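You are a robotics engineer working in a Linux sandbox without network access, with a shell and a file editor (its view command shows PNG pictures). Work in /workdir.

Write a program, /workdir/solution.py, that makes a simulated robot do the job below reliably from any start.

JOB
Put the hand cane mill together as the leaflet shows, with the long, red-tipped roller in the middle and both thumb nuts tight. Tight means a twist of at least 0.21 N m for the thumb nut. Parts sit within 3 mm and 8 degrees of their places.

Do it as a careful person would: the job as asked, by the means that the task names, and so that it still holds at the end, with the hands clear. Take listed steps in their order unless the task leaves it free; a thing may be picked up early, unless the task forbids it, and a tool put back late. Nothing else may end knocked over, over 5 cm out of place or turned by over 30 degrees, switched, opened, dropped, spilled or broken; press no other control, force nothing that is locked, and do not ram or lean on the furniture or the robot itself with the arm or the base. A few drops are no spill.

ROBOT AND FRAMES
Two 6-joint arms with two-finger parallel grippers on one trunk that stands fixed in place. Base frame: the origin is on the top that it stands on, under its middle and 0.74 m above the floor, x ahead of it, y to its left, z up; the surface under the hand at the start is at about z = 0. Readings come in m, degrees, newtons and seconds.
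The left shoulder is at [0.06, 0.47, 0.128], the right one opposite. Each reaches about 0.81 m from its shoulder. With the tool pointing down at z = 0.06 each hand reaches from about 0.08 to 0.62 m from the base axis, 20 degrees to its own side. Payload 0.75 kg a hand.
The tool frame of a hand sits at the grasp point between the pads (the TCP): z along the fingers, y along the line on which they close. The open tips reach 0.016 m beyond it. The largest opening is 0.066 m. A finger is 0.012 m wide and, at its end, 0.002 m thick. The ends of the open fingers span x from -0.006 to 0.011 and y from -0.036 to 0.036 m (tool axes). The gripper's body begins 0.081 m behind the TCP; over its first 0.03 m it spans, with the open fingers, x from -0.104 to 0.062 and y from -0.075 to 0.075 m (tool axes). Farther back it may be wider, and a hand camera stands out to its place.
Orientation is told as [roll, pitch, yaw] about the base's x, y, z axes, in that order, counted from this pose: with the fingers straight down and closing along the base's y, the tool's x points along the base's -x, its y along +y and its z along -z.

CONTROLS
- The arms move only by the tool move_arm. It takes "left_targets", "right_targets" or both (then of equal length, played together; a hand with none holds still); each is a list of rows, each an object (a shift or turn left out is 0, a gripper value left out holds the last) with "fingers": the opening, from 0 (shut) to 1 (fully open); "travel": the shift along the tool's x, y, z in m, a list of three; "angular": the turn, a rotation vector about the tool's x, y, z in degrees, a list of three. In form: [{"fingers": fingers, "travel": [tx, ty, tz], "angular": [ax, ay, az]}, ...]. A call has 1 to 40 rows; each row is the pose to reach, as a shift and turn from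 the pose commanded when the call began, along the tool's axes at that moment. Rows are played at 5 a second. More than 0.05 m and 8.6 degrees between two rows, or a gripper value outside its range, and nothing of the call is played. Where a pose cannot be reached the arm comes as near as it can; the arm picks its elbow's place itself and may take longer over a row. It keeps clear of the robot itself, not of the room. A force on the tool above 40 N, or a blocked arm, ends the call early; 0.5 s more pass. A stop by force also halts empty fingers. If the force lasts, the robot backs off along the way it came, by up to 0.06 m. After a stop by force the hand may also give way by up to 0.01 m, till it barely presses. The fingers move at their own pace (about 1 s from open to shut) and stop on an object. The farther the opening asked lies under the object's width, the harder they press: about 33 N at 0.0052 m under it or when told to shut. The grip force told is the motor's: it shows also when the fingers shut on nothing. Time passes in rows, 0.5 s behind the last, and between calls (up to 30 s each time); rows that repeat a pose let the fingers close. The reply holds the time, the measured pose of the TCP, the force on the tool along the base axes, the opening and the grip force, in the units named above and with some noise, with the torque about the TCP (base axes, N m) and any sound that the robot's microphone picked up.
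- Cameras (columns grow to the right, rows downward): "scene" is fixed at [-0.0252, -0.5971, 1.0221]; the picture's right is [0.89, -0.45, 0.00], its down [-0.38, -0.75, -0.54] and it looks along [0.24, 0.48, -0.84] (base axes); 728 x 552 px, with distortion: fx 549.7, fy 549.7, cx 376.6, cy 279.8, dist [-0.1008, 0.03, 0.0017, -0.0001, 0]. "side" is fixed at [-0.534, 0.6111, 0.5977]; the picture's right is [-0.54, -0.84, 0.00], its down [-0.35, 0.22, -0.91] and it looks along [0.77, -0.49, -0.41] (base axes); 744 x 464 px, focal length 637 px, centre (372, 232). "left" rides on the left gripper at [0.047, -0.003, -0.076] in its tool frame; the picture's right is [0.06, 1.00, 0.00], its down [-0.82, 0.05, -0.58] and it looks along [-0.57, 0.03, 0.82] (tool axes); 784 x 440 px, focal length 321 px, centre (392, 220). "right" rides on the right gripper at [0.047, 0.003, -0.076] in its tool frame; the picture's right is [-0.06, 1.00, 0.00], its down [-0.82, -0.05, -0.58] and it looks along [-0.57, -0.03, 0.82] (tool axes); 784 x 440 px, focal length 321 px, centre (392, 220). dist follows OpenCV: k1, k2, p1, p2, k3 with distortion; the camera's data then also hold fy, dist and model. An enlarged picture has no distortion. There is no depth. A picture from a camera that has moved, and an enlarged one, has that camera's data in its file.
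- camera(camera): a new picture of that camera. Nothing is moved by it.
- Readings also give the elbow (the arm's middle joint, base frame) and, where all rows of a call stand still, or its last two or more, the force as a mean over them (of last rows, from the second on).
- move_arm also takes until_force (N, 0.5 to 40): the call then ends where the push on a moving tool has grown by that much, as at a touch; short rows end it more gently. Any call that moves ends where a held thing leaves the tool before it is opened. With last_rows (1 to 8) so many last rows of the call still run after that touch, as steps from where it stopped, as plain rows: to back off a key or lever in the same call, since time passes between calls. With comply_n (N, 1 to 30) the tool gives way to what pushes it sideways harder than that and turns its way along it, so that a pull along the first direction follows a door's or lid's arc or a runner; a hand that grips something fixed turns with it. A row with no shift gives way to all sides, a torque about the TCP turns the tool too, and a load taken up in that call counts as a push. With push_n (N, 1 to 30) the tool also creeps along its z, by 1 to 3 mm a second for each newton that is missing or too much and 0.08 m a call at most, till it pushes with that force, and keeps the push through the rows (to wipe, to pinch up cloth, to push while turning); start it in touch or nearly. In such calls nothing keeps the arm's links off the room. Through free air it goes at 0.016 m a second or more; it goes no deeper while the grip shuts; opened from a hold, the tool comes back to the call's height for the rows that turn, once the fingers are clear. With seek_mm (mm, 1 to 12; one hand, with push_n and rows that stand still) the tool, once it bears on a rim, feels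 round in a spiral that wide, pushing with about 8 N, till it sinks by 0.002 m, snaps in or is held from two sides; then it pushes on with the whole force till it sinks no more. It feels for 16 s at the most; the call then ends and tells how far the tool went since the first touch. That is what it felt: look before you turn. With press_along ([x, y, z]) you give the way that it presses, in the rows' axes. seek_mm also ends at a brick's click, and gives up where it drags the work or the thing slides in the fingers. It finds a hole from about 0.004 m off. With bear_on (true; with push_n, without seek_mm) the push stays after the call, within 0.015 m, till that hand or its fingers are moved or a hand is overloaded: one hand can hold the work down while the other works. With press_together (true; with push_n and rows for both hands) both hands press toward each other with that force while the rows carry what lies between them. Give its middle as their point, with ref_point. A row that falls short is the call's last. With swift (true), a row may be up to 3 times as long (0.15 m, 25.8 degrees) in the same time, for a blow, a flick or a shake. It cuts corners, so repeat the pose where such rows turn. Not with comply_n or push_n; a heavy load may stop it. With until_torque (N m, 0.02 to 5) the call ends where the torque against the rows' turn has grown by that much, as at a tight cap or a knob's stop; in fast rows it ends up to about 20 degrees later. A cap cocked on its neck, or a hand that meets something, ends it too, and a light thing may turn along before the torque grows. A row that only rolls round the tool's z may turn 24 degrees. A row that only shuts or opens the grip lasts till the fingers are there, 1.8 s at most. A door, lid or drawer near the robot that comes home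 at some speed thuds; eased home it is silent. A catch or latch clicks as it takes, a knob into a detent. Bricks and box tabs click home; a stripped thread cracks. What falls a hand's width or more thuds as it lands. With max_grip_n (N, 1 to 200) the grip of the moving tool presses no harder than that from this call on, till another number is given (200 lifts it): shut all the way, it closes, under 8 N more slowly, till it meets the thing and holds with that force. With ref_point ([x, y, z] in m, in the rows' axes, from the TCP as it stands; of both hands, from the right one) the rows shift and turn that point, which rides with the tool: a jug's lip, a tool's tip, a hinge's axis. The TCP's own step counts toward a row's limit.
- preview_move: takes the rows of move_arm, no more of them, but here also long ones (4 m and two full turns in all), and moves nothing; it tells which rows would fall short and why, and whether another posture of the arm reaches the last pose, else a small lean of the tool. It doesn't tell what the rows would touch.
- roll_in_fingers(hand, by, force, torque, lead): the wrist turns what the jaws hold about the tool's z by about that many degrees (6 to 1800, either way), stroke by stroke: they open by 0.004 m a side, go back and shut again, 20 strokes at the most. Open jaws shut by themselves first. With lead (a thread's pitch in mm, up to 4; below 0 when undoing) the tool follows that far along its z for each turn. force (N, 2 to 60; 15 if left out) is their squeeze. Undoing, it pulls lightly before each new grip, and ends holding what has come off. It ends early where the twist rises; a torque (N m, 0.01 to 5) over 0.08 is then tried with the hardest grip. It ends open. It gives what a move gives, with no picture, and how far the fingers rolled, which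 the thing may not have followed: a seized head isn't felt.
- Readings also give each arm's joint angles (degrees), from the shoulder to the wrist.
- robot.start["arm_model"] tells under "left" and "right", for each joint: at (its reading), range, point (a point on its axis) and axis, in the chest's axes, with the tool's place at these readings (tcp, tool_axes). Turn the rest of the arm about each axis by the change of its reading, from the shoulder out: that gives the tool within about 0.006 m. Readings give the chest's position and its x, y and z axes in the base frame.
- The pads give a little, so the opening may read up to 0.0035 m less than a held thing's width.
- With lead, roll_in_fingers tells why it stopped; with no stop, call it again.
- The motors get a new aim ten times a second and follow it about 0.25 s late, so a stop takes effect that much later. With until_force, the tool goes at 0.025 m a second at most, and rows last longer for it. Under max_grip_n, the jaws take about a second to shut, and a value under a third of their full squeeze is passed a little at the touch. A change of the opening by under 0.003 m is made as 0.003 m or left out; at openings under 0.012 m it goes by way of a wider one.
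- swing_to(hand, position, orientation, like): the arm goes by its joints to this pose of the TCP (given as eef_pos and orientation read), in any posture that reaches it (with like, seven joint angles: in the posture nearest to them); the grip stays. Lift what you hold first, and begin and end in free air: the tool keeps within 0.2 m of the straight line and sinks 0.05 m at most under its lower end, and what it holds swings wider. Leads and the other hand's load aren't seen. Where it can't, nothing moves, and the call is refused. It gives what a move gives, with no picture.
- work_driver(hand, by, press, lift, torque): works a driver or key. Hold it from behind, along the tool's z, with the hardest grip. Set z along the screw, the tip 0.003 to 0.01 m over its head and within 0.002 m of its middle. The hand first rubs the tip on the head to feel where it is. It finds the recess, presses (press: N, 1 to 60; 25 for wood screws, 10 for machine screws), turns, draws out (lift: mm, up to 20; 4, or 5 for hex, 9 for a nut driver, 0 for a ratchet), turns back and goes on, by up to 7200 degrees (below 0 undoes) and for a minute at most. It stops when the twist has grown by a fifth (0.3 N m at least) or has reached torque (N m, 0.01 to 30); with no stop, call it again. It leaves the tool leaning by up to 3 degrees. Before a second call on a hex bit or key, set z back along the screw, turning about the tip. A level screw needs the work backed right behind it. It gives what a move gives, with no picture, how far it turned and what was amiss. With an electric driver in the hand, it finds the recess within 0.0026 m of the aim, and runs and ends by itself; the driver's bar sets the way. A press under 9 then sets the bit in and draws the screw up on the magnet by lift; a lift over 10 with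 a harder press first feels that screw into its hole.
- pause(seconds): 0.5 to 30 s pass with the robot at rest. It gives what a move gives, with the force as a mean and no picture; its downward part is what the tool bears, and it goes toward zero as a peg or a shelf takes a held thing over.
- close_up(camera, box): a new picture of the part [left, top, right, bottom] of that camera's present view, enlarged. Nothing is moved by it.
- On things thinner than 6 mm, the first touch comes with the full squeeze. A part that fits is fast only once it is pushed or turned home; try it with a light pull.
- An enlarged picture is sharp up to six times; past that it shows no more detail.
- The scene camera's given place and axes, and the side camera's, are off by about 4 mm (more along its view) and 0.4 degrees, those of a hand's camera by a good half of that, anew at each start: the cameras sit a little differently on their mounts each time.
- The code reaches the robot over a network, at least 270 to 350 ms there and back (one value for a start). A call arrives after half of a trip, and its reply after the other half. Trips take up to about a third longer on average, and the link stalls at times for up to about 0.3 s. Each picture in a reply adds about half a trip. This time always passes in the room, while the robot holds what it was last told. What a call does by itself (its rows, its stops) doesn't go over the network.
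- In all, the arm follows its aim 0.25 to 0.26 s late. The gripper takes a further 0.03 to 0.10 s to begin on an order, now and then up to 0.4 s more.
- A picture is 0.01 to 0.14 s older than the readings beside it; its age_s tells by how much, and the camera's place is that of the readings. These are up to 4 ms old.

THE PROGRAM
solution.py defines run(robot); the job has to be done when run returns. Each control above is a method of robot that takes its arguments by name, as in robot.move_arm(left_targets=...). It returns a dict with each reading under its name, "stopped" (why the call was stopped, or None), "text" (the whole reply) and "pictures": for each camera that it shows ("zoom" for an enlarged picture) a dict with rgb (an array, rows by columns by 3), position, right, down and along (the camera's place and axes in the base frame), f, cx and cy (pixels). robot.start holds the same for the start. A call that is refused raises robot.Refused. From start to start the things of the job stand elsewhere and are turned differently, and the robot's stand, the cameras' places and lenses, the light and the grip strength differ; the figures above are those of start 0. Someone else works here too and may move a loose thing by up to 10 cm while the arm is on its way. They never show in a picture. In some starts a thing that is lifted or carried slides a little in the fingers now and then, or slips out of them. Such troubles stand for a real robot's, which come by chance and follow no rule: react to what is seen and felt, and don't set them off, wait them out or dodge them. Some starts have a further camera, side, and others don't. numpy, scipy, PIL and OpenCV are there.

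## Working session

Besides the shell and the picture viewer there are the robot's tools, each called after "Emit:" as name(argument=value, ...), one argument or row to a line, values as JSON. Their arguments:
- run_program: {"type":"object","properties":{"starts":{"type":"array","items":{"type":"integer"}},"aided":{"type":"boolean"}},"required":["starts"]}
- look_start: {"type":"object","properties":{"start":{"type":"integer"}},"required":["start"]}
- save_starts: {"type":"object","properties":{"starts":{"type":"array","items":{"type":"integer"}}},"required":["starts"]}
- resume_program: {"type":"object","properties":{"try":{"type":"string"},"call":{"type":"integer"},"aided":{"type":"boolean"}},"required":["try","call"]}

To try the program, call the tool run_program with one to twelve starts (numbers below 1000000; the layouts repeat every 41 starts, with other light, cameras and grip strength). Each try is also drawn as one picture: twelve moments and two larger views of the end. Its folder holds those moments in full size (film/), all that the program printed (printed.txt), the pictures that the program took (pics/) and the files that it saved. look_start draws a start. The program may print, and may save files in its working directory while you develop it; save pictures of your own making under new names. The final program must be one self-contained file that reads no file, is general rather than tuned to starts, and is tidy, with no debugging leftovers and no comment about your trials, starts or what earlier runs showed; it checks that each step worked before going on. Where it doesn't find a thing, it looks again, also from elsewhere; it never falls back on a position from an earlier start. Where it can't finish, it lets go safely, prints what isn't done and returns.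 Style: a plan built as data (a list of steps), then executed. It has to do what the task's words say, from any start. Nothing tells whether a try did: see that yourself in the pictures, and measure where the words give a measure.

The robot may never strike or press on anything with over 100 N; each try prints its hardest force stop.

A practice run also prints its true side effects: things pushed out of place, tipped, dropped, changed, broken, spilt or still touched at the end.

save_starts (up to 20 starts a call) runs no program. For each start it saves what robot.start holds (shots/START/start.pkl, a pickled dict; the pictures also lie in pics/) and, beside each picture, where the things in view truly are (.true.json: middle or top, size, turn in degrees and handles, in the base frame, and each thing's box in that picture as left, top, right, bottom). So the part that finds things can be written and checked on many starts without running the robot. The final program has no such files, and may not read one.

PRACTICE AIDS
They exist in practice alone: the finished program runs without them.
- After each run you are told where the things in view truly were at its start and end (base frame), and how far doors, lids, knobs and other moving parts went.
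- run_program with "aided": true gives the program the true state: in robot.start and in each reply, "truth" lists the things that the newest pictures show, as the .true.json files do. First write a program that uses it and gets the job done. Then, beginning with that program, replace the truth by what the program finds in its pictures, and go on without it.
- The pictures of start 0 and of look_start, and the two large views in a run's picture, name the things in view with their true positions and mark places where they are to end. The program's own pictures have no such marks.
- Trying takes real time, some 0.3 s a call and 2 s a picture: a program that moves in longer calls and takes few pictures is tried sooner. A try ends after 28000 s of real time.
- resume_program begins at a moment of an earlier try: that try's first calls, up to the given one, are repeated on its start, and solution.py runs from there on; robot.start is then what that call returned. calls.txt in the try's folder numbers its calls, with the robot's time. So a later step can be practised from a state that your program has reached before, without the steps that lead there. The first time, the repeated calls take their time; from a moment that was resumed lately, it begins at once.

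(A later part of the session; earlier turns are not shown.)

```bash
cd /workdir && cat src/9_job.py
```

```text
# ---------------------------------------------------------------- the job

@dataclass(frozen=True)
class Place:
    """Where a part goes in the mill."""
    name: str
    kind: Kind
    y: float                # along the mill
    seat: float             # height of the part's underside when it is home
    entry: float            # and when it first has to be lined up
    way: tuple = ((0, 0, 24), (0, 0, 4))    # how it comes there, as offsets from the entry
    on_shaft: bool = False
    slack: float = 4        # it may be let go so far above its seat, where the fingertips land
    twiddle: float = 2      # it is turned so far to and fro where it catches


@dataclass
class Hold:
    """How a part was taken up."""
    arm: Arm
    grip: Grip
    origin: Site            # where it lay, if that was on the bare table
    itinerary: Itinerary
    tries: int = 0          # at fitting it in this grip
    mishaps: int = 0
    seen: bool = True       # whether the last look showed it in the hand

    @property
    def pose(self):
        """Of the part."""
        return self.arm.pose @ self.arm.load.in_hand

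    @property
    def present_grip(self):
        return replace(self.grip, pose=inverse(self.arm.load.in_hand), cost=0)

    @property
    def steady(self):
        """Whether the part sits in the fingers much as it was taken."""
        part = self.arm.load
        corners = part.kind.shape.corners
        return distance(apply(self.grip.pose @ part.in_hand, corners), corners).max() < part.kind.play

    @property
    def fit_for_use(self):
        return self.seen and self.tries < 2


ATTEMPTS = 9
EMPTY = 5                   # fingers that shut to less than this hold nothing
HOPS = np.r_[[(0, 0)] * 2, circle(1.6, 4), circle(3.2, 6, phase=45)]
HEX_PLAY = 6.5              # the crank turns so far before its shaft follows
NUT_THREAD = 7.5            # how far a nut has to be screwed down from where it comes to rest
STROKE = 155                # the wrist rolls so far either way
TIGHT_ENOUGH, TWIST_WANTED = 0.26, 0.33     # N m


class Job(Workplace):
    def __init__(self, robot, plan):
        parts = [step.place.kind for step in plan if step.action is Job.fit]
        super().__init__(robot, Counter([BASE, *FURNISHINGS, *parts]))
        self.robot = robot
        self.troubles = (Trouble, robot.Refused, ValueError)
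        self.fitted = {}        # the part in each place that is filled
        self.hold = None
        self.failures = 0       # in the present step

    def attempt(self, step):
        """Carries a step out, trying again after trouble; tells whether it worked."""
        for self.failures in range(ATTEMPTS):
            try:
                if self.failures:
                    self.recover()
                step.action(self, *filter(None, [step.place]))
                return True
            except self.troubles as trouble:
                print(f'Trying to {step.title}: {trouble}')
        return False

    def recover(self):
        """Finds out what the hands still hold, and frees them unless there is hope of going on with it."""
        reply = self.robot.pause(seconds=1)
        for arm in self.arms:
            arm.note(reply)
            if arm.load and arm.gap < EMPTY:
                self.forget(self.release(arm))
            if arm.shut and not arm.load:
                arm.set_gap(arm.gap + 14)
        if self.hold:
            self.hold.mishaps += 1
            if self.hold.mishaps > 2 or not self.hold.itinerary.goal:
                self.lay_back()

    def give_up(self):
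        """Puts down what is held and takes the hands away."""
        with contextlib.suppress(*self.troubles):
            self.recover()
            if self.hold:
                self.lay_back()
        with contextlib.suppress(*self.troubles):
            self.clear_hands()

    # ------------------------------------------------------------ where parts go

    def seat(self, place, above=0):
        return self.base.pose @ shift(0, place.y, place.seat + above)

    def shaft(self, place):
        return next(part for other, part in self.fitted.items() if other.kind in LOOK_ALIKES and other.y == place.y)

    def goal(self, place):
        turns = np.arange(place.kind.turns) * 360 / place.kind.turns
        if place.kind in (GEAR, CRANK):
            turns = heading(inverse(self.base.pose) @ self.shaft(place).pose) + 60 * np.arange(6)
        if place.kind is CRANK:
            turns = turns[np.argsort(np.sin(np.radians(turns)))[:1]]
        if place.kind is PLATE:
            turns += 90
        way = [self.base.pose[:3, :3] @ offset + (0, 0, place.entry - place.seat) for offset in place.way]
        return Site(self.seat(place) @ spin(Z, turns), (*way, (0, 0, place.slack - 3)), 47)

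    def measure_shaft(self, place):
        """Finds how the roller that a part goes onto leans and is turned."""
        roller, top = self.shaft(place), self.seat(place, place.entry - place.seat - 8)[:3, 3]
        for slant in (18, 28, 10):
            picture = self.look(self.face(top, (125, 160, 200), slant=slant, anew=slant != 18), but=roller)
            self.world.doubt(roller, spread((0.2, 0.2, 0.3), (1, 1, 5)))
            if self.world.observe(picture, roller, thorough=True).sound:
                return
        raise Trouble('cannot make out the shaft')

    # ------------------------------------------------------------ taking up and putting down

    def choose(self, parts, goal):
        """The part, arm and grip with which a goal is most easily reached; after failures, less surely so."""
        kind = parts[0].kind
        itinerary = Itinerary(kind, goal, self.arms, self.relief(), all(part.upright for part in parts))
        costs, poses = zip(*(itinerary.costs(table_site(kind, part.pose)) for part in parts))
        totals = itinerary.totals(np.array(costs) + RANDOM.uniform(0, 0.4 * self.failures, np.shape(costs)))
        if totals.min() == np.inf:
            raise Trouble(f'cannot get at a {kind.name}')
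        part, arm, grip = np.unravel_index(totals.argmin(), totals.shape)
        return parts[part], self.arms[arm], kind.grips[grip], poses[part][arm, grip], itinerary

    def spot(self, arm, part):
        """Looks whether a part just before the hand is where it is believed to be."""
        picture = self.look(arm, but=part)
        self.world.doubt(part, ON_TABLE)
        seen = self.world.observe(picture, part, thorough=True, trusting=True).sound
        if not seen:
            self.forget(part)
        return seen

    def pick(self, parts, goal):
        """Takes up one of these parts, after a last look at it."""
        for _ in range(3):
            part, arm, grip, planned, itinerary = self.choose(parts, goal)
            self.go(arm, arm.joints_for(planned @ grip.pose @ shift(z=-BACK_OFF)))
            arm.set_gap(opening(grip))
            if not self.spot(arm, part):
                raise Trouble(f'the {part.kind.name} is not where it was')
            origin = table_site(part.kind, part.pose)
            if alike(pose := nearest(origin.poses, planned), planned, 7, 10):
                break
        else:
            raise Trouble(f'cannot line the hand up with the {part.kind.name}')
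        tool = pose @ grip.pose
        for short, pace in ((22, 8), (5, 5), (0, 3)):
            arm.glide(tool @ shift(z=-short), pace)
        centred = tool @ shift(y=-grip.aside)
        in_hand = shift(y=-(inverse(arm.pose) @ centred)[Y, 3]) @ inverse(arm.pose) @ part.pose
        arm.set_gap(0)
        if abs(arm.gap - grip.width) > 5:
            arm.set_gap(opening(grip))
            arm.back_off()
            self.forget(part)
            raise Trouble(f'missed the {part.kind.name}')
        on_table = apply(pose, part.kind.shape.corners)[:, Z].min() < 3
        self.hold = Hold(arm, replace(grip, pose=inverse(part.pose) @ centred), origin if on_table else None, itinerary)
        arm.load, part.in_hand, part.clarity = part, in_hand, 0
        self.check_load()
        arm.glide(shift(*origin.way[0]) @ tool, 5)
        self.check_load()

    def check_load(self):
        arm = self.hold.arm
        if arm.gap < EMPTY:
            raise Trouble(f'the {arm.load.kind.name} slipped out')
        self.hold.seen = self.world.measure_load(arm.picture(self.arms))

    def bring(self, wanted):
        """Carries the held part to the start of a site's way, or a relay's; gives the site and the pose to end in."""
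        arm, part = self.hold.arm, self.hold.arm.load
        for _ in range(3):
            if not self.hold.steady:
                break
            before = part.in_hand
            site, pose = self.hold.itinerary.next_stop(arm, self.hold.present_grip, wanted)
            self.go(arm, arm.joints_for(shift(*site.way[0]) @ pose @ inverse(before)))
            self.check_load()
            if alike(inverse(before), inverse(part.in_hand), 5, 5):
                return site, pose
        self.lay_back()
        raise Trouble(f'the {part.kind.name} keeps shifting in the fingers')

    def carry(self, pose, pace=5, learn=True):
        """Moves the held part straight to a pose; gives how far from it it ends."""
        arm = self.hold.arm
        arm.glide(pose @ inverse(arm.load.in_hand), pace, learn)
        if arm.gap < EMPTY:
            raise Trouble(f'the {arm.load.kind.name} slipped out')
        return self.hold.pose[:3, 3] - pose[:3, 3]

    def line_up(self, pose):
        """Brings the underside of the held part to a pose as nearly as the joints allow."""
        arm = self.hold.arm
        for _ in range(5):
            tool = pose @ inverse(arm.load.in_hand)
            swing = (self.hold.pose[:3, 3] - arm.pose[:3, 3]) - (pose[:3, 3] - tool[:3, 3])
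            swing *= np.linalg.norm(swing) < 1.5
            miss = self.carry(shift(*-swing) @ pose, 3) - swing
            if np.linalg.norm(miss[:2]) < 0.55 and abs(miss[Z]) < 1.5:
                break

    def release(self, arm):
        part = arm.load
        part.pose = arm.pose @ part.in_hand
        arm.load = part.in_hand = self.hold = None
        return part

    def let_go(self):
        arm, gap = self.hold.arm, opening(self.hold.grip)
        part = self.release(arm)
        arm.set_gap(gap)
        arm.back_off()
        return arm, part

    def put_down(self, pose):
        self.carry(shift(z=12) @ pose)
        self.line_up(shift(z=4) @ pose)
        self.carry(shift(z=-2) @ pose, 1.5, learn=False)
        arm, part = self.let_go()
        part.pose = shift(z=-apply(pose, part.kind.shape.corners)[:, Z].min()) @ pose
        self.spot(arm, part)

    def lay_back(self):
        """Lowers the hand as if the part sat in it as it was taken, so that the table rights it, and lets go."""
        arm, grip = self.hold.arm, self.hold.grip
        tool = self.hold.itinerary.next_stop(arm, grip, self.hold.origin)[1] @ grip.pose
        overhang = max(0, -apply(tool, arm.skin)[:, Z].min())
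        self.go(arm, arm.joints_for(shift(z=overhang + 25) @ tool))
        arm.glide(tool, 4, learn=False)
        part = self.let_go()[1]
        part.pose = tool @ inverse(grip.pose)
        self.forget(part)

    def set_aside(self, part):
        self.pick([part], None)
        self.put_down(self.bring(None)[1])

    def free(self, part, *obstacles):
        """Whether a hand can get at a part."""
        site, relief = table_site(part.kind, part.pose), self.relief(*obstacles)
        return any(np.isfinite(grip_costs(arm, site, part.kind.grips, part.kind, relief)[0]).any() for arm in self.arms)

    def make_room(self):
        """Moves the parts that could not be got at once the mill stands beside them."""
        for kind in (PLATE, NUT, BUSH, GEAR, CRANK):
            for part in self.loose(kind):
                if not self.free(part, (FINISHED_MILL, self.base.pose)) and self.free(part):
                    self.set_aside(part)

    def uncover(self, parts):
        """Sets their nearest neighbours aside till a hand can get at one of these parts."""
        def gap(other):
            return min(distance(other.middle, part.middle) for part in parts)

        for _ in range(3):
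            if any(map(self.free, parts)):
                return
            neighbours = sorted((other for other in self.unfitted() if other not in parts and gap(other) < 130), key=gap)
            if not (neighbour := next(filter(self.free, neighbours), None)):
                return
            self.set_aside(neighbour)

    # ------------------------------------------------------------ fitting

    def fit(self, place):
        """Gets a part to its place, handing it on by way of the table where needed, and puts it in."""
        if place.on_shaft and not self.hold:
            self.measure_shaft(place)
        for _ in range(8):
            if not self.hold:
                parts = self.loose(place.kind)
                parts = [part for part in parts if distance(part.pose[:2, 3], self.seat(place)[:2, 3]) < 30] or parts
                self.uncover(parts)
                self.pick(parts, self.goal(place))
            goal = self.goal(place)
            site, pose = self.bring(goal if self.hold.fit_for_use else self.hold.origin)
            if site is not goal:
                self.put_down(pose)
            elif self.hold.fit_for_use:
                break
        else:
            raise Trouble(f'cannot get a {place.kind.name} to the mill')
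        self.hold.tries += 1
        self.insert(place, pose)
        seat = self.seat(place) @ spin(Z, -90)
        if place.kind is CRANK:
            for past in (math.copysign(HEX_PLAY, heading(inverse(self.hold.pose) @ seat)), 0):
                self.carry(shift(z=1) @ seat @ spin(Z, past), learn=False)
        arm, part = self.let_go()
        if place.kind in (BUSH, GEAR):
            self.press(arm, place)
        self.confirm(arm, part, seat)
        part.fitted, self.fitted[place] = True, part

    def insert(self, place, pose):
        """Lowers the held part home; wherever it catches, lifts it a little and weaves it past."""
        top, aside = place.entry - place.seat, np.zeros(3)
        for offset in self.goal(place).way[1:-2]:
            self.carry(shift(*offset) @ pose)
        if len(place.way) > 2:
            self.check_load()
        home = nearest(self.goal(place).poses, pose)
        if place.on_shaft:
            aside[:2] = (apply(self.shaft(place).pose, (0, 0, place.entry - ROLLER_SEAT))[0] - home[:3, 3])[:2]

        def level(height, offset):
            return shift(*offset, height) @ shift(*aside * np.clip(height / top, 0, 1)) @ home

        height, grip = top + 4, self.hold.present_grip
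        for hop, offset in enumerate(HOPS):
            self.line_up(level(height, offset))
            if hop:
                self.weave(level(height - 1, offset), min(10, height + 3), place.twiddle)
                height = self.hold.pose[Z, 3] - home[Z, 3]
            while True:
                aim = max(height - 11, -4)
                reached = aim + self.carry(level(aim, offset), 2.5, learn=False)[Z]
                if reached < 1.5 or reached > height - 2:
                    break
                height = reached
            self.check_load()
            *miss, height = self.hold.pose[:3, 3] - home[:3, 3]
            if height < place.slack + 2.5 and np.hypot(*miss) < 6 and lean(self.hold.pose) < 8:
                return
            if reached < place.slack or not alike(grip.pose, self.hold.present_grip.pose, 7, 18):
                break
            height += 4
        raise Trouble(f'the {place.kind.name} will not go home')

    def weave(self, pose, depth, degrees):
        """Lowers the held part from a pose, moving and turning it to and fro."""
        arm, time = self.hold.arm, np.linspace(0, 1, 31)
        x, y, turn = np.sin(2 * np.pi * np.outer((4, 5, 3), time))
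        poses = shift(2.4 * x, 2.4 * y, -depth * time) @ pose @ spin(Z, degrees * turn)
        arm.play(arm.joints_for(poses @ inverse(arm.load.in_hand)), learn=False)

    def press(self, arm, place):
        """Pushes a part down its shaft with the fingertips."""
        corners, tool = place.kind.shape.corners, arm.pose
        top = self.seat(place, corners[distance(corners[:, :2], 0) < 20, Z].max())[:3, 3]
        tool[:3, 3] = top - 16 * tool[:3, Z] + (0, 0, FINGERTIP * abs(tool[Z, X]))
        if arm.reaches(shift(z=(12, -7)) @ tool).all():
            arm.glide(shift(z=12) @ tool, 4)
            arm.set_gap(19)
            arm.glide(shift(z=-7) @ tool, 2.5, learn=False)
            arm.glide(shift(z=12) @ tool, 4)
            arm.set_gap(44)
            arm.back_off()

    def confirm(self, arm, part, seat):
        """Looks whether a part sits on its seat, from other sides if the first look does not show that."""
        expected, seen = shift(*seat[:3, 3]) @ spin(Z, heading(part.pose)), None
        for slant in (None, 25, 12):
            part.pose = expected
            if slant:
                arm = self.face(part.middle, np.array((130, 180, 240)) + part.kind.shape.radius, slant=slant, anew=True)
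            picture = self.look(arm, but=part)
            self.world.doubt(part, spread((0.7, 0.7, 2.5), (1.5, 1.5, 4)))
            if self.world.observe(picture, part, thorough=part.fitted).sound:
                seen = part.pose
                if alike(seen, seat if part.kind is CRANK else shift(*seat[:3, 3]) @ spin(Z, heading(seen)), 3.3, 6):
                    return
        if seen is not None:
            part.pose = seen
        elif not part.fitted:
            self.forget(part)
        raise Trouble(f'the {part.kind.name} does not sit as it should')

    def tighten(self, place):
        """Spins a nut down its stud with a light grip, then twists it tight with a firm one."""
        nut, seat = self.fitted[place], self.seat(place, -NUT_THREAD)
        tools = seat @ shift(z=24) @ DOWNWARD @ spin(Z, np.arange(0, 360, 15))
        postures = [(arm, arm.joints_for(tools @ shift(z=-30))) for arm in self.arms]
        arm, joints = min(postures, key=lambda pair: pair[0].strain(pair[1]).min())
        start = np.argmin(np.abs(arm.side * joints[:, 5] + STROKE))
        if not arm.reaches(tools[start]):
            raise Trouble('cannot reach the nut from above')
        self.go(arm, joints[start])
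        arm.set_gap(44)
        for _ in range(2):
            arm.glide(tools[start], 4)
        for _ in range(12):
            if arm.roll_to(0, STROKE, until_torque=0.12, max_grip_n=11) is None:
                break
            arm.roll_to(44, -STROKE)
        arm.roll_to(44, -70)
        friction, twist = arm.roll(44, 10) or 0, 0
        for _ in range(10):
            twist = max(twist, (arm.roll(0, 2.5, max_grip_n=200) or 0) - max(friction, 0))
            if twist > TWIST_WANTED:
                break
        arm.set_gap(44)
        arm.back_off()
        if twist < TIGHT_ENOUGH:
            raise Trouble(f'the nut took only {twist:.2f} N m')
        self.confirm(arm, nut, seat)


@dataclass(frozen=True)
class Step:
    title: str
    action: callable
    place: Place = None


SHAFTS = (('middle', 0, LONG, LONG_ROLLER), ('left', PITCH, SHORT, SHORT_ROLLER), ('right', -PITCH, SHORT, SHORT_ROLLER))
STUDS = (('left', STUD_Y), ('right', -STUD_Y))
ROLLERS = [Place(f'{side} roller', kind, y, ROLLER_SEAT, BEARING_TOP, ((-48, y / 10, 22), (0, y / 16, 8), (0, 0, 4)))
           for side, y, kind, _ in SHAFTS]
TUBES = [Place(f'{side} spacer tube', TUBE, y, TUBE_SEAT, STUD_TOP) for side, y in STUDS]
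BRIDGE = Place('bridge plate', PLATE, 0, PLATE_SEAT, STUD_TOP, ((0, 0, 52), (0, 0, 36), (0, 0, 4)))
NUTS = [Place(f'{side} thumb nut', NUT, y, PLATE_TOP + NUT_THREAD, STUD_TOP) for side, y in STUDS]
BUSHES = [Place(f'{side} bush', BUSH, y, BUSH_SEAT, ROLLER_SEAT + length, on_shaft=True, slack=7)
          for side, y, _, length in SHAFTS]
GEARS = [Place(f'{side} gear', GEAR, y, GEAR_SEAT, ROLLER_SEAT + length, on_shaft=True, twiddle=11)
         for side, y, _, length in SHAFTS]
HANDLE = Place('crank', CRANK, 0, CRANK_SEAT, ROLLER_SEAT + LONG_ROLLER, on_shaft=True, twiddle=11)

PLAN = [
    Step('find the base', Job.find_mill),
    Step('find the parts', Job.survey),
    Step('make room round the mill', Job.make_room),
    *(Step(f'fit the {place.name}', Job.fit, place) for place in (*ROLLERS, *TUBES, BRIDGE)),
    *(Step(f'{action.__name__} the {place.name}', action, place) for place in NUTS for action in (Job.fit, Job.tighten)),
    *(Step(f'fit the {place.name}', Job.fit, place) for place in (*BUSHES, *GEARS, HANDLE)),
    Step('take the hands away', Job.clear_hands),
]


def run(robot):
    job = Job(robot, PLAN)
    for index, step in enumerate(PLAN):
        if not job.attempt(step):
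            job.give_up()
            print('Not done:', '; '.join(left.title for left in PLAN[index:]))
            return
    print('The mill is together.')
```

```bash
cd /workdir && cat src/1_frames.py src/4_arms.py
```

```text
"""Puts the hand cane mill together.

The parts are found by matching edge models to the pictures.  The same matches calibrate the
arms, whose readings are off by degrees.  The job is the list PLAN; each of its steps picks a
part up (handing it on by way of the table where one grip will not do), fits it and checks it.

Lengths are in mm and angles in degrees.  A pose is a 4 x 4 matrix; a twist is a small change of
pose, a shift followed by a rotation vector in radians.
"""
import contextlib
import functools
import itertools
import math
import re
from collections import Counter
from dataclasses import dataclass, replace

import cv2
import numpy as np
from scipy.linalg import block_diag
from scipy.spatial import ConvexHull
from scipy.spatial.transform import Rotation

X, Y, Z = 0, 1, 2
RANDOM = np.random.default_rng(0)


class Trouble(Exception):
    """Something went otherwise than planned; the step may be tried again."""


# ---------------------------------------------------------------- poses

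def shift(x=0, y=0, z=0):
    offset = np.stack(np.broadcast_arrays(x, y, z), -1)
    pose = np.tile(np.eye(4), offset.shape[:-1] + (1, 1))
    pose[..., :3, 3] = offset
    return pose


def spin(axis, degrees):
    angle = np.radians(degrees)
    pose = np.tile(np.eye(4), np.shape(angle) + (1, 1))
    i, j = (axis + 1) % 3, (axis + 2) % 3
    pose[..., i, i] = pose[..., j, j] = np.cos(angle)
    pose[..., j, i], pose[..., i, j] = np.sin(angle), -np.sin(angle)
    return pose


inverse = np.linalg.inv
IDENTITY = np.eye(4)
DOWNWARD = spin(Y, 180)


def apply(pose, points):
    return np.asarray(points) @ np.swapaxes(pose[..., :3, :3], -1, -2) + pose[..., None, :3, 3]


def nudge(pose, twist):
    moved = pose.copy()
    moved[:3, :3] = cv2.Rodrigues(np.asarray(twist[3:], float))[0] @ pose[:3, :3]
    moved[:3, 3] += twist[:3]
    return moved


def twist_from(start, end):
    turn = Rotation.from_matrix(end[:3, :3] @ start[:3, :3].T)
    return np.r_[end[:3, 3] - start[:3, 3], turn.as_rotvec()]


def spread(mm, degrees):
    """Standard deviations of a twist."""
    return np.r_[np.broadcast_to(mm, 3), np.radians(np.broadcast_to(degrees, 3))]


def lean(pose, axis=Z):
    """Angle between an axis of the pose and the vertical."""
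    return np.degrees(np.arccos(np.clip(pose[..., Z, axis], -1, 1)))


def heading(pose):
    return math.degrees(math.atan2(pose[Y, X], pose[X, X]))


def distance(a, b):
    return np.linalg.norm(np.subtract(a, b), axis=-1)


def nearest(poses, pose):
    """The one of these poses that is turned most like a given one."""
    return poses[(poses[:, :3, :3] * pose[:3, :3]).sum((1, 2)).argmax()]


def alike(a, b, mm, degrees):
    twist = twist_from(a, b)
    return np.linalg.norm(twist[:3]) < mm and np.degrees(np.linalg.norm(twist[3:])) < degrees
# ---------------------------------------------------------------- cameras and arms

class Camera:
    """A fixed camera; `errors` says how far it sits from where it is said to be."""
    doubt = spread(5, 0.5)

    def __init__(self, robot, name):
        self.robot, self.name = robot, name
        self.errors = np.zeros(len(self.doubt))

    def picture(self, arms, box=None):
        """A new picture, or an enlarged part of one, in which these arms may stand in the way."""
        if box is None:
            data = self.robot.camera(camera=self.name)['pictures'][self.name]
        else:
            data = self.robot.close_up(camera=self.name, box=[float(v) for v in box])['pictures']['zoom']
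        back = inverse(self.view(read_camera_pose(data)))
        arms = sorted(arms, key=lambda arm: arm is not self)
        return Picture(self, data, [(shape, back @ pose) for arm in arms for shape, pose in arm.solids(arm is self)])

    def view(self, read_pose, change=0):
        """Where the camera truly is when its pose reads so."""
        return nudge(read_pose, self.errors + change)

    def correct(self, change):
        self.errors = self.errors + change


UPPER_ARM, CROOK, FOREARM, HAND = math.hypot(60, 300), math.degrees(math.atan2(60, 300)), 300, 200
FULL_GAP = 66
BACK_OFF = 55   # how far from a grasp the hand comes in and goes out
LOAD = 2        # where in an arm's solids the held part stands
JOINT_LOW, JOINT_HIGH = np.array([-64, -98, 27, -120, 12, -169]), np.array([75.5, 66, 168, 120, 123, 169])
JOINT_EASE = np.array([4, 10, 22, 40, 15, 8])       # so near a limit a posture counts as strained
JOINT_LEVER = np.array([8, 8, 5, 3.5, 3.5, 1.3])    # mm that the hand moves per degree


class Arm(Camera):
    """An arm and its camera.  Its errors are joint offsets and twists of its foot and its camera."""
    doubt = np.r_[1.2, 0.5, 0.6, 3.5, 1.2, 3.5, spread((4, 4, 1), 0.35), spread(2.5, 0.25)]

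    def __init__(self, robot, name):
        super().__init__(robot, name)
        self.side = -1 if name == 'left' else 1
        self.shoulder = shift(60, -470 * self.side, 128)
        self.lag = np.zeros(6)      # what the joints trail by, beyond sag and friction
        self.load = None            # the part that it holds
        self.shut = False
        self.berth = 12             # the room that the hand likes to leave the arm's own foot
        self.note(robot.start)
        self.aim = self.read_pose   # the commanded pose, to which rows are relative
        self.astray = True          # whether that pose is known only roughly
        self.lens = inverse(self.read_pose) @ read_camera_pose(robot.start['pictures'][name])

    def links(self, joints):
        """Poses of the elbow, the wrist and the tool, seen from the shoulder."""
        q = np.moveaxis(joints, -1, 0)
        elbow = spin(Z, self.side * q[0]) @ spin(Y, q[1]) @ shift(60, 0, 300) @ spin(Y, q[2] - 90)
        wrist = elbow @ shift(FOREARM) @ spin(X, self.side * q[3]) @ spin(Y, q[4]) @ spin(X, self.side * q[5])
        return elbow, wrist, wrist @ shift(HAND) @ spin(Y, 90)

    def solve(self, tool):
        """Joints for tool poses seen from the shoulder; not a number where out of reach."""
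        x, y, z = np.moveaxis(tool[..., :3, 3] - HAND * tool[..., :3, Z], -1, 0)
        span = np.sqrt(x * x + y * y + z * z)
        with np.errstate(invalid='ignore'):
            rise = np.arccos((UPPER_ARM ** 2 + span ** 2 - FOREARM ** 2) / (2 * UPPER_ARM * span))
            bend = np.arccos((UPPER_ARM ** 2 + FOREARM ** 2 - span ** 2) / (2 * UPPER_ARM * FOREARM))
        waist = np.degrees(np.arctan2(y, x))
        shoulder = np.degrees(np.arctan2(np.hypot(x, y), z) - rise) - CROOK
        elbow = 180 + CROOK - np.degrees(bend)
        rest = spin(Y, 90 - shoulder - elbow) @ spin(Z, -waist) @ tool @ spin(Y, -90)
        return np.stack([self.side * waist, shoulder, elbow,
                         self.side * np.degrees(np.arctan2(rest[..., 1, 0], -rest[..., 2, 0])),
                         np.degrees(np.arccos(np.clip(rest[..., 0, 0], -1, 1))),
                         self.side * np.degrees(np.arctan2(rest[..., 0, 1], rest[..., 0, 2]))], -1)

    @property
    def foot(self):
        return nudge(self.shoulder, self.errors[6:12])

    @property
    def mount(self):
        return nudge(self.lens, self.errors[12:])

    def pose_at(self, joints):
        """Where the tool truly is when the joints read so."""
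        return self.foot @ self.links(joints + self.errors[:6])[-1]

    def joints_for(self, tool):
        return self.solve(inverse(self.foot) @ tool) - self.errors[:6]

    @property
    def pose(self):
        return self.pose_at(self.joints)

    def view(self, read_pose, change=0):
        errors = self.errors + change
        joints = self.solve(inverse(self.shoulder) @ read_pose @ inverse(self.lens))
        tool = nudge(self.shoulder, errors[6:12]) @ self.links(joints + errors[:6])[-1]
        return tool @ nudge(self.lens, errors[12:])

    def solids(self, own_view=False):
        """The (shape, pose) of its fingers, of what they hold and, but for its own view, of the rest."""
        tool = self.pose
        solids = [(FINGER, tool @ pose) for pose in finger_poses(self.gap)]
        if self.load:
            solids.append((self.load.kind.shape, tool @ self.load.in_hand))
        if not own_view:
            forearm = self.foot @ self.links(self.joints)[0]
            upper_arm = forearm @ spin(Y, CROOK - self.joints[2]) @ shift(-UPPER_ARM)
            solids += [(PALM, tool), (LIMB, forearm), (LIMB, upper_arm)]
        return solids

    @property
    def skin(self):
        """Points on the hand and then on what it holds, in the tool's frame."""
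        held = [apply(self.load.in_hand, self.load.kind.shape.skin(9))] if self.load else []
        return np.concatenate([hand_skin(round(self.gap), 14), *held])

    @staticmethod
    def strain(joints):
        """0 for an easy posture, more near the limits and infinite beyond them."""
        slack = np.minimum(joints - JOINT_LOW, JOINT_HIGH - joints) / JOINT_EASE
        return np.where((slack > 0).all(-1), (np.clip(1 - slack, 0, 1) ** 2).sum(-1), np.inf)

    def crowding(self, joints, skin):
        """0 for a hand well away from the arm's own foot, more where the robot may refuse to go."""
        x, y, z = apply(self.links(joints)[-1], skin).T
        beyond = np.array([np.hypot(x, y) - 116, z + 48])
        room = np.hypot(*np.maximum(beyond, 0)) + np.minimum(beyond.max(0), 0)
        return (max(0, self.berth - room.min()) / 3) ** 2

    def reaches(self, tool):
        return np.isfinite(self.strain(self.joints_for(tool)))

    def note(self, reply):
        roll, pitch, yaw = reply[self.name + '_orientation']
        place = shift(*np.multiply(reply[self.name + '_eef_pos'], 1000))
        self.read_pose = place @ spin(Z, yaw) @ spin(Y, pitch) @ spin(X, roll) @ DOWNWARD
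        self.joints = self.solve(inverse(self.shoulder) @ self.read_pose)
        self.gap = 1000 * reply[self.name + '_finger_gap']
        return reply

    def lose_aim(self):
        self.aim, self.astray = self.read_pose, True

    def regain_aim(self):
        """Commands the present posture outright, where the robot accepts that."""
        joints = self.holding(self.joints)[0]
        aim = self.shoulder @ self.links(joints)[-1]
        angles = Rotation.from_matrix((aim @ DOWNWARD)[:3, :3]).as_euler('xyz', degrees=True)
        with contextlib.suppress(self.robot.Refused):
            reply = self.note(self.robot.swing_to(hand=self.name, position=(aim[:3, 3] / 1000).tolist(),
                                                  orientation=angles.tolist(), like=np.insert(joints, 2, 0).tolist()))
            self.aim, self.astray = aim, False
            self.check(reply)

    def check(self, reply):
        """Raises trouble if a move was stopped or fell far short."""
        if reply['stopped'] or 'out of reach' in reply['text']:
            self.lose_aim()
            self.berth += 3 * ("robot's body" in reply['text'])
            shortfall = max(map(float, re.findall(r'short by (\d+\.\d+) m', reply['text'])), default=np.inf)
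            if reply['stopped'] or shortfall > 0.007:
                raise Trouble(f"{self.name} arm stopped: {reply['stopped'] or 'out of reach'}")

    def send(self, aims, **settings):
        rows = []
        for aim in aims:
            twist = twist_from(IDENTITY, inverse(self.aim) @ aim)
            rows.append(dict(travel=(twist[:3] / 1000).tolist(), angular=np.degrees(twist[3:]).tolist(), **settings))
        reply = self.note(self.robot.move_arm(**{self.name + '_targets': rows}))
        self.aim = aims[-1]
        self.check(reply)

    def set_gap(self, gap):
        self.shut = gap == 0
        self.send([self.aim] * 2, fingers=float(np.clip(gap / FULL_GAP, 0, 1)))

    def roll(self, gap, degrees, **limits):
        """Sets the fingers and rolls the hand; gives the twist that it ends with, or None if a limit ended it."""
        angles = np.linspace(0, degrees, int(abs(degrees) / 23) + 2)[1:]
        rows = [dict(fingers=gap / FULL_GAP)] * 2 + [dict(angular=[0, 0, float(angle)]) for angle in angles]
        self.shut = gap == 0
        reply = self.note(self.robot.move_arm(**{self.name + '_targets': rows}, **limits))
        if reply['stopped']:
            return self.lose_aim()
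        self.aim = self.aim @ spin(Z, degrees)
        return -self.read_pose[:3, Z] @ reply[self.name + '_wrist_torque']

    def roll_to(self, gap, angle, **limits):
        return self.roll(gap, angle - self.side * self.joints[5], **limits)

    def holding(self, joints):
        """The commands that hold postures against the sag, and the play that friction leaves round them."""
        sag = 0.0036 * (np.linalg.norm(self.links(joints)[1][..., :2, 3], axis=-1, keepdims=True) - 80)
        return (joints - self.lag - sag * (0, 1, 0, 0, 0, 0) - (0, 0, 0.45, 0, 0, 0),
                (0.15, 0.55, 0.5, 0.15, 0.15, 0.1) + sag * (0, 0.4, 0, 0, 0, 0))

    def play(self, path, learn=True):
        """Runs on from the first of these postures through the rest, leading each joint by its sag and friction."""
        if np.isnan(path).any() or np.abs(np.diff(path, axis=0)).max() > 12:
            raise Trouble(f'{self.name} arm cannot move that way')
        centre, friction = self.holding(path[1:])
        way = np.diff(path, axis=0) * JOINT_LEVER
        led = centre + friction * np.clip(way / (0.1 * np.abs(way).max(1, keepdims=True) + 1e-9), -1, 1)
        self.send(self.shoulder @ self.links(np.r_[led, led[[-1, -1]], centre[-1:]])[-1])
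        if learn:
            self.lag = self.lag + 0.4 * np.clip(self.joints - path[-1], -1.5, 1.5)

    def travel(self, joints):
        """A smooth move, straight in the joints; slow with a straight elbow, where friction reads as a great force."""
        start, change = self.joints, joints - self.joints
        poses = self.pose_at(start + np.linspace(0, 1, 9)[:, None] * change)
        steps = np.array([twist_from(a, b) for a, b in zip(poses, poses[1:])])
        rows = 8 * max(np.linalg.norm(steps[:, :3], axis=1).max() / 21,
                       np.degrees(np.linalg.norm(steps[:, 3:], axis=1)).max() / 4.4)
        rows = (rows + 3) * np.interp(min(start[2], joints[2]), (48, 66), (2.2, 1)) - 3
        pieces = int(rows / 33) + 1
        time = np.linspace(0, 1, int(rows / pieces) + 4)[:, None]
        for piece in range(pieces):
            self.play(start + change * (piece + time * time * (3 - 2 * time)) / pieces)

    def glide(self, tool, pace=5, learn=True):
        """A slow move along a straight line, at `pace` mm a row."""
        twist = twist_from(tool, self.pose)
        turn = np.degrees(np.linalg.norm(twist[3:]))
        if turn < 1:
            twist[3:] = 0
        rows = min(36, int(max(np.linalg.norm(twist[:3]) / pace, turn / 2.5)) + 1)
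        self.play(self.joints_for(np.array([nudge(tool, twist * left) for left in np.linspace(1, 0, rows + 1)])), learn)

    def back_off(self):
        """Draws the hand back from where it has let go, as far as it can."""
        tool = self.pose
        ways = np.array([tool @ shift(z=-BACK_OFF), shift(z=40) @ tool, tool @ shift(z=-25), shift(z=12) @ tool])
        if self.reaches(ways).any():
            self.glide(ways[self.reaches(ways).argmax()], 7)
```

```bash
cd /workdir && cat src/8_workplace.py src/5_world.py
```

```text
# ---------------------------------------------------------------- moving about and looking round

PARKED = np.array([-35, -38, 112, 0, 106, 0.])
MILL_AREA = (120, 560, -450, 450)
SCAN_POINTS = [(x, side * y, 0) for side in (1, -1) for x, y in ((150, 700), (470, 680), (480, 350), (160, 200))]
FURNISHINGS, LOOK_ALIKES = (LEAFLET, BLOCK), (SHORT, LONG)
EASY_TO_SEE, HARD_TO_SEE = (PLATE, CRANK, BUSH, GEAR, TUBE), (NUT, SHORT, LONG)
CALIBRATION_VIEWS = ((0, 20), (80, 15), (150, 25), (60, 40), (-70, 20), (-20, 35))    # wrist roll, slant


class Workplace:
    """The arms, the cameras, and the things of the inventory as far as they have been found."""

    def __init__(self, robot, inventory):
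        self.arms = [Arm(robot, name) for name in ('left', 'right')]
        self.cameras = [Camera(robot, name) for name in ('scene', 'side') if name in robot.start['pictures']]
        self.world = World(self.arms + self.cameras)
        self.inventory, self.base, self.pictures = inventory, None, []
        self.leads = []     # things that may be there, each with the radius in which to look

    def missing(self):
        return self.inventory - Counter(thing.kind for thing in self.world.things)

    def relief(self, *more):
        solids = self.world.solids() + list(more)
        for leaflet in self.world.of_kind(LEAFLET):
            behind = apply(leaflet.pose, (0, 96, 0))[0, X]
            solids.append((WALL, shift(10 * round(behind / 10))))
        return Relief(solids, max((kind.shape.corners[:, Z].max() + 20 for kind in self.missing()), default=0))

    def go(self, arm, joints):
        """Takes an arm to a posture through free air, with the other one out of the way."""
        for other in self.arms:
            if other is not arm:
                self.park(other)
        self.follow_route(arm, joints)

    def follow_route(self, arm, joints):
        relief = self.relief()
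        depth = -relief.clearances(apply(arm.pose, arm.skin), TIGHT)[0]
        clear = shift(z=min(depth + 8, 100)) @ arm.pose
        if depth > 0 and arm.reaches(clear):
            arm.glide(clear, 4, learn=False)
        if arm.astray:
            arm.regain_aim()
        for via in route(arm, joints, relief):
            arm.travel(via)

    def park(self, arm):
        if np.abs(arm.joints - PARKED).max() > 6:
            self.follow_route(arm, PARKED)

    def clear_hands(self):
        for arm in self.arms:
            self.park(arm)

    def face(self, point, ranges, arms=None, **wishes):
        """Brings a free hand's camera to bear on a point, and gives that arm."""
        relief = self.relief()
        views = [(*viewpoint(arm, point, relief, ranges, **wishes), arm) for arm in arms or self.arms if not arm.load]
        _, joints, arm = min(views, key=lambda view: view[0])
        if joints is None:
            raise Trouble(f'no view of {np.round(point)}')
        self.go(arm, joints)
        if arm.gap < FULL_GAP - 2:
            arm.set_gap(FULL_GAP)
        return arm

    def look(self, camera, but=None):
        """A new picture, with the landmarks in it learnt from."""
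        picture = camera.picture(self.arms)
        self.world.learn(picture, but)
        return picture

    def close_up(self, whole, point, radius):
        """A new picture, by the camera of a whole one, of what lies round a point; None if out of view."""
        point = apply(inverse(whole.view), point)[0]
        if not whole.shows(point, -40):
            return None
        half = whole.size / 2 * np.clip(2 * radius * whole.focal / point[Z] / whole.size[X], 1 / 6, 1)
        middle = np.clip(whole.pixels(point), half, whole.size - half)
        return whole.camera.picture(self.arms, [*(middle - half), *(middle + half)])

    def fixed_views(self, points, radius):
        """Close-ups of these points by the fixed cameras, with the arms out of the way."""
        self.clear_hands()
        wholes = [camera.picture(self.arms) for camera in self.cameras]
        return list(filter(None, (self.close_up(whole, point, radius) for whole in wholes for point in points)))

    def hand_views(self, points, radius=None):
        """Pictures of these points from above, or close-ups of what lies within a radius of them."""
        for point in points:
            with contextlib.suppress(Trouble):
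                whole = self.look(self.face(point, (330, 380, 450, 540) if radius else (380, 330, 450, 540), anew=True))
                yield radius and self.close_up(whole, point, radius) or whole

    # ------------------------------------------------------------ finding things

    def find_mill(self):
        """Finds the base, by which everything else is measured, and calibrates the arms on it."""
        self.clear_hands()
        fixed = [camera.picture(self.arms) for camera in self.cameras]
        for picture in itertools.chain(fixed, self.hand_views([(300, y, 0) for y in (0, 200, -200)])):
            spots = likely_spots(BASE, MILL_AREA, self.relief(), [picture], 0)
            for _, guess in candidates(self.world, [picture], [Raster.covering(BASE, IDENTITY, spots)], 5):
                self.base = self.world.add(guess, spread((15, 15, 0.05), (0.01, 0.01, 3)))
                zoomed = self.close_up(picture, guess.middle, 260)
                if zoomed and self.world.observe(zoomed, guess).sound and self.calibrate():
                    return
                self.world = World(self.arms + self.cameras)
        raise Trouble('cannot find the base of the mill')

    def calibrate(self):
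        """Shows the base to each camera, to those on the hands from several postures; tells if they saw it."""
        for picture in self.fixed_views([self.base.middle], 260):
            self.world.learn(picture)
        self.pictures = []
        for arm in self.arms:
            seen = 0
            for roll, slant in CALIBRATION_VIEWS:
                self.face(apply(self.base.pose, (0, 0, 30))[0], (300, 360, 430), [arm], slant=slant, roll=roll)
                self.pictures.append(arm.picture(self.arms))
                seen += self.world.observe(self.pictures[-1], self.base).sound
            if seen < 0.6 * len(CALIBRATION_VIEWS):
                return False
        return True

    def scan(self):
        """Pictures of the whole table."""
        pictures = list(self.hand_views(SCAN_POINTS + RANDOM.uniform(-30, 30, (len(SCAN_POINTS), 3)) * (1, 1, 0)))
        return pictures + self.fixed_views([(x, y, 0) for x in (170, 480) for y in (-520, 0, 520)], 400)

    def survey(self):
        """Finds the rest of the inventory; the furnishings need not be there."""
        pictures, self.pictures = self.pictures + self.scan(), []
        self.search_table(pictures, FURNISHINGS, usual_only=True)
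        self.inventory -= Counter(kind for kind in self.missing() if kind in FURNISHINGS)
        for kinds in (EASY_TO_SEE, HARD_TO_SEE):
            self.search_table(pictures, kinds, usual_only=True)
        self.follow_leads()
        self.search_table(pictures, self.missing())
        self.follow_leads()
        if self.missing():
            self.search_table(self.scan(), self.missing())
            self.follow_leads()

    def unfitted(self, *kinds):
        """The parts found that are still to be fitted: those of these kinds, or all."""
        return [thing for thing in self.world.things
                if thing.kind.grips and not thing.fitted and (thing.kind in kinds or not kinds)]

    def loose(self, kind):
        """The parts of a kind that are still to be fitted, after looking for those that have gone astray."""
        for part in self.unfitted():
            if part.misses > 1:
                self.forget(part)
        self.follow_leads()
        if not self.unfitted(kind):
            self.search_table(self.scan(), self.missing())
            self.follow_leads()
        if not self.unfitted(kind):
            raise Trouble(f'cannot find a {kind.name}')
        return self.unfitted(kind)

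    def guesses(self, pictures, kinds, region, usual_only=False):
        """What the pictures may show of missing things, skipping what those found meanwhile rule out."""
        relief, rasters = self.relief(), []
        for kind in [kind for kind in kinds if self.missing()[kind]]:
            highest = 0 if usual_only and kind is not TUBE else 130
            spots = likely_spots(kind, region, relief, pictures, highest)
            rests = kind.rests[:1] if usual_only and kind not in LOOK_ALIKES else kind.rests
            rasters += [Raster.covering(kind, rest, spots) for rest in rests]
        close = region is not TABLE
        for support, guess in candidates(self.world, pictures, rasters, 3 if close else 5, close):
            if self.missing()[guess.kind] and not self.world.occupied(guess):
                yield support - guess.kind.seen, guess

    def search_table(self, pictures, kinds, usual_only=False):
        """Takes up what the pictures show beyond doubt, and notes the rest as leads."""
        for margin, guess in self.guesses(pictures, kinds, TABLE, usual_only):
            if guess.kind in FURNISHINGS:
                if margin > 0:
                    self.world.add(guess)
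            elif margin > 0.08 and guess.upright and guess.kind not in LOOK_ALIKES:
                self.world.add(guess)
            elif margin > -0.45 * guess.kind.seen:
                self.leads.append((guess, 60))

    def forget(self, thing):
        """Takes a thing that is not where it was for missing."""
        self.world.things.remove(thing)
        self.leads.append((thing, 150))

    def follow_leads(self):
        """Looks closely, from several sides, at each place where a missing thing may be."""
        searched = []
        while self.leads:
            lead, radius = self.leads.pop(0)
            kinds = LOOK_ALIKES if lead.kind in LOOK_ALIKES else (lead.kind,)
            x, y, _ = lead.middle
            if any(self.missing()[kind] for kind in kinds) and (radius > 60 or not self.world.occupied(lead)) \
                    and not any(kinds == other and distance((x, y), spot) < 35 for other, spot in searched):
                searched.append((kinds, (x, y)))
                size = radius + lead.kind.shape.radius
                pictures = list(self.hand_views([(x, y, 20)] * 2, size)) + self.fixed_views([(x, y, 20)], size)
                for margin, guess in self.guesses(pictures, kinds, (x - radius, x + radius, y - radius, y + radius)):
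                    if margin > 0:
                        self.world.add(guess)
# ---------------------------------------------------------------- what is known

ON_TABLE = spread((3, 3, 0.1), (0.1, 0.1, 3))
IN_HAND = spread((2.5, 1, 3), (1.2, 3, 3))     # in the tool's axes
CREDIT = 0.25   # the share of the usual support that a match may lack when it is right where it is expected


class Thing:
    def __init__(self, kind, pose):
        self.kind, self.pose = kind, pose
        self.in_hand = None     # its pose in the tool's frame, while it is held
        self.clarity = 0        # the support with which it was last seen there
        self.fitted = False
        self.misses = 0         # pictures in a row that should have shown it and did not

    @property
    def middle(self):
        return apply(self.pose, self.kind.shape.middle)[0]

    @property
    def upright(self):
        return lean(self.pose) < 10

    def correct(self, change):
        self.pose = nudge(self.pose, change)


class World:
    """A Kalman filter over the errors of arms and cameras and the poses of things."""

    def __init__(self, cameras):
        self.covariance, self.slots, self.things = np.zeros((0, 0)), {}, []
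        for camera in cameras:
            camera.errors = np.zeros(len(camera.doubt))
            self.doubt(camera, camera.doubt)

    def scratch(self):
        """A copy in which guesses can be tried out."""
        other = World([])
        other.covariance, other.slots, other.things = self.covariance.copy(), dict(self.slots), self.things
        return other

    def doubt(self, member, deviations):
        """Sets aside how sure the filter was of a camera or thing."""
        if member not in self.slots:
            self.slots[member] = slice(len(self.covariance), len(self.covariance) + len(deviations))
            self.covariance = block_diag(self.covariance, np.eye(len(deviations)))
        slot = self.slots[member]
        self.covariance[slot], self.covariance[:, slot] = 0, 0
        self.covariance[slot, slot] = np.diag(deviations ** 2)

    def add(self, thing, deviations=ON_TABLE):
        self.things.append(thing)
        self.doubt(thing, deviations)
        return thing

    def of_kind(self, kind):
        return [thing for thing in self.things if thing.kind is kind]

    def solids(self, but=None):
        """The (shape, pose) of all that is not in a hand."""
        return [(STAND, IDENTITY)] + [(thing.kind.shape, thing.pose) for thing in self.things
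                                      if thing is not but and thing.in_hand is None]

    def occupied(self, guess):
        """Whether known things take up the room that a guess needs."""
        points = apply(guess.pose, guess.kind.shape.core)
        taken = np.any([(apply(inverse(pose), points) @ planes[:, :3].T + planes[:, 3] < 0).all(1)
                        for shape, pose in self.solids() for planes in shape.planes], axis=0)
        return taken.mean() > 0.15

    def blockers(self, picture, but=None):
        back = inverse(picture.view)
        return [(shape, back @ pose) for shape, pose in self.solids(but)] + picture.blockers

    def expect(self, picture, thing):
        """A thing's pose in the camera's frame, its rates of change and its covariance."""
        view = picture.view
        axes, carry = np.kron(np.eye(2), view[:3, :3].T), np.eye(6)
        carry[:3, 3:] = np.cross(thing.pose[:3, 3] - view[:3, 3], np.eye(3))
        rates = np.zeros((6, len(self.covariance)))
        rates[:, self.slots[picture.camera]] = -axes @ carry @ picture.view_rates
        rates[:, self.slots[thing]] = axes
        noise = carry @ np.diag(spread(0.15, 0.04) ** 2) @ carry.T + np.diag(spread(0.1, 0.15) ** 2)
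        return inverse(view) @ thing.pose, rates, rates @ self.covariance @ rates.T + axes @ noise @ axes.T

    def observe(self, picture, thing, thorough=False, alone=False, trusting=False):
        """Matches a thing, if `thorough` in all its variants, and learns from a sound match.

        With `alone` it learns about that thing only; if `trusting`, it gives CREDIT.
        """
        pose, rates, covariance = self.expect(picture, thing)
        blockers = self.blockers(picture, thing)
        found, variant = max(((match(picture, thing.kind, pose @ variant, covariance, blockers), variant)
                              for variant in (thing.kind.variants if thorough else [IDENTITY])), key=lambda pair: pair[0].merit)
        found.support += CREDIT * thing.kind.seen * (trusting and found.surprise < 1.8)
        if found.sound:
            thing.pose, thing.misses = thing.pose @ variant, 0
            gain = self.covariance @ rates.T @ inverse(covariance)
            if alone:
                gain *= np.isin(np.arange(len(gain)), np.r_[self.slots[thing]])[:, None]
            after = inverse(inverse(covariance) + found.information)
            self.covariance -= gain @ (covariance - after) @ gain.T
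            change = gain @ twist_from(pose @ variant, found.pose)
            for member in [thing] if alone else self.slots:
                member.correct(change[self.slots[member]])
        return found

    def prominence(self, picture, thing):
        """Pixels of edge that a thing should show."""
        pose = inverse(picture.view) @ thing.pose
        if not picture.shows(apply(pose, thing.kind.shape.corners)).any():
            return 0
        return Outline(picture, thing.kind.shape, pose, self.blockers(picture, thing), 40).length

    def learn(self, picture, but=None):
        """Takes the things in a picture as landmarks, and notes those that are not there."""
        slot = self.slots[picture.camera]
        self.covariance[slot, slot] += np.diag((0.005 * picture.camera.doubt) ** 2)
        sizes = {thing: self.prominence(picture, thing) for thing in self.things
                 if thing.in_hand is None and thing is not but and thing.kind not in (LEAFLET, BLOCK)}
        for thing in sorted(sizes, key=lambda thing: (thing.kind is not BASE, -sizes[thing]))[:6]:
            if sizes[thing] > 80:
                found = self.observe(picture, thing)
                thing.misses += found.length > 150 and found.support < 0.5 * thing.kind.seen

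    def measure_load(self, picture):
        """Measures how a held part sits in the fingers, which it may have slid in."""
        arm = picture.camera
        part, tool = arm.load, inverse(arm.mount)
        shape, axes = part.kind.shape, np.kron(np.eye(2), tool[:3, :3])
        blockers = [blocker for blocker in self.blockers(picture) if blocker is not picture.blockers[LOAD]]

        def fit(pose):
            return match(picture, part.kind, pose, axes @ np.diag(IN_HAND ** 2) @ axes.T, blockers)

        found = fit(tool @ part.in_hand)
        if not found.sound or found.support < 0.8 * part.clarity:
            far = min(48, shape.radius)
            x, z, angle = np.mgrid[-far:far:2, -12:far / 2:2, -45:46:2.5].reshape(3, -1)
            poses = tool @ shift(x, 0, z + 11) @ spin(Y, angle) @ shift(z=-11) @ part.in_hand
            for other in map(fit, leaders(shape, poses, rough_fits(picture, shape, poses, 1.5)[0], 5, 6)):
                if other.sound and other.support > found.support + 0.08:
                    found = other
        clarity = found.support
        found.support += CREDIT * part.kind.seen * (found.surprise < 1)
        if found.sound:
            picture.blockers[LOAD], part.clarity = (shape, found.pose), clarity
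            self.learn(picture)
            part.in_hand = arm.mount @ found.pose
        return found.sound
```

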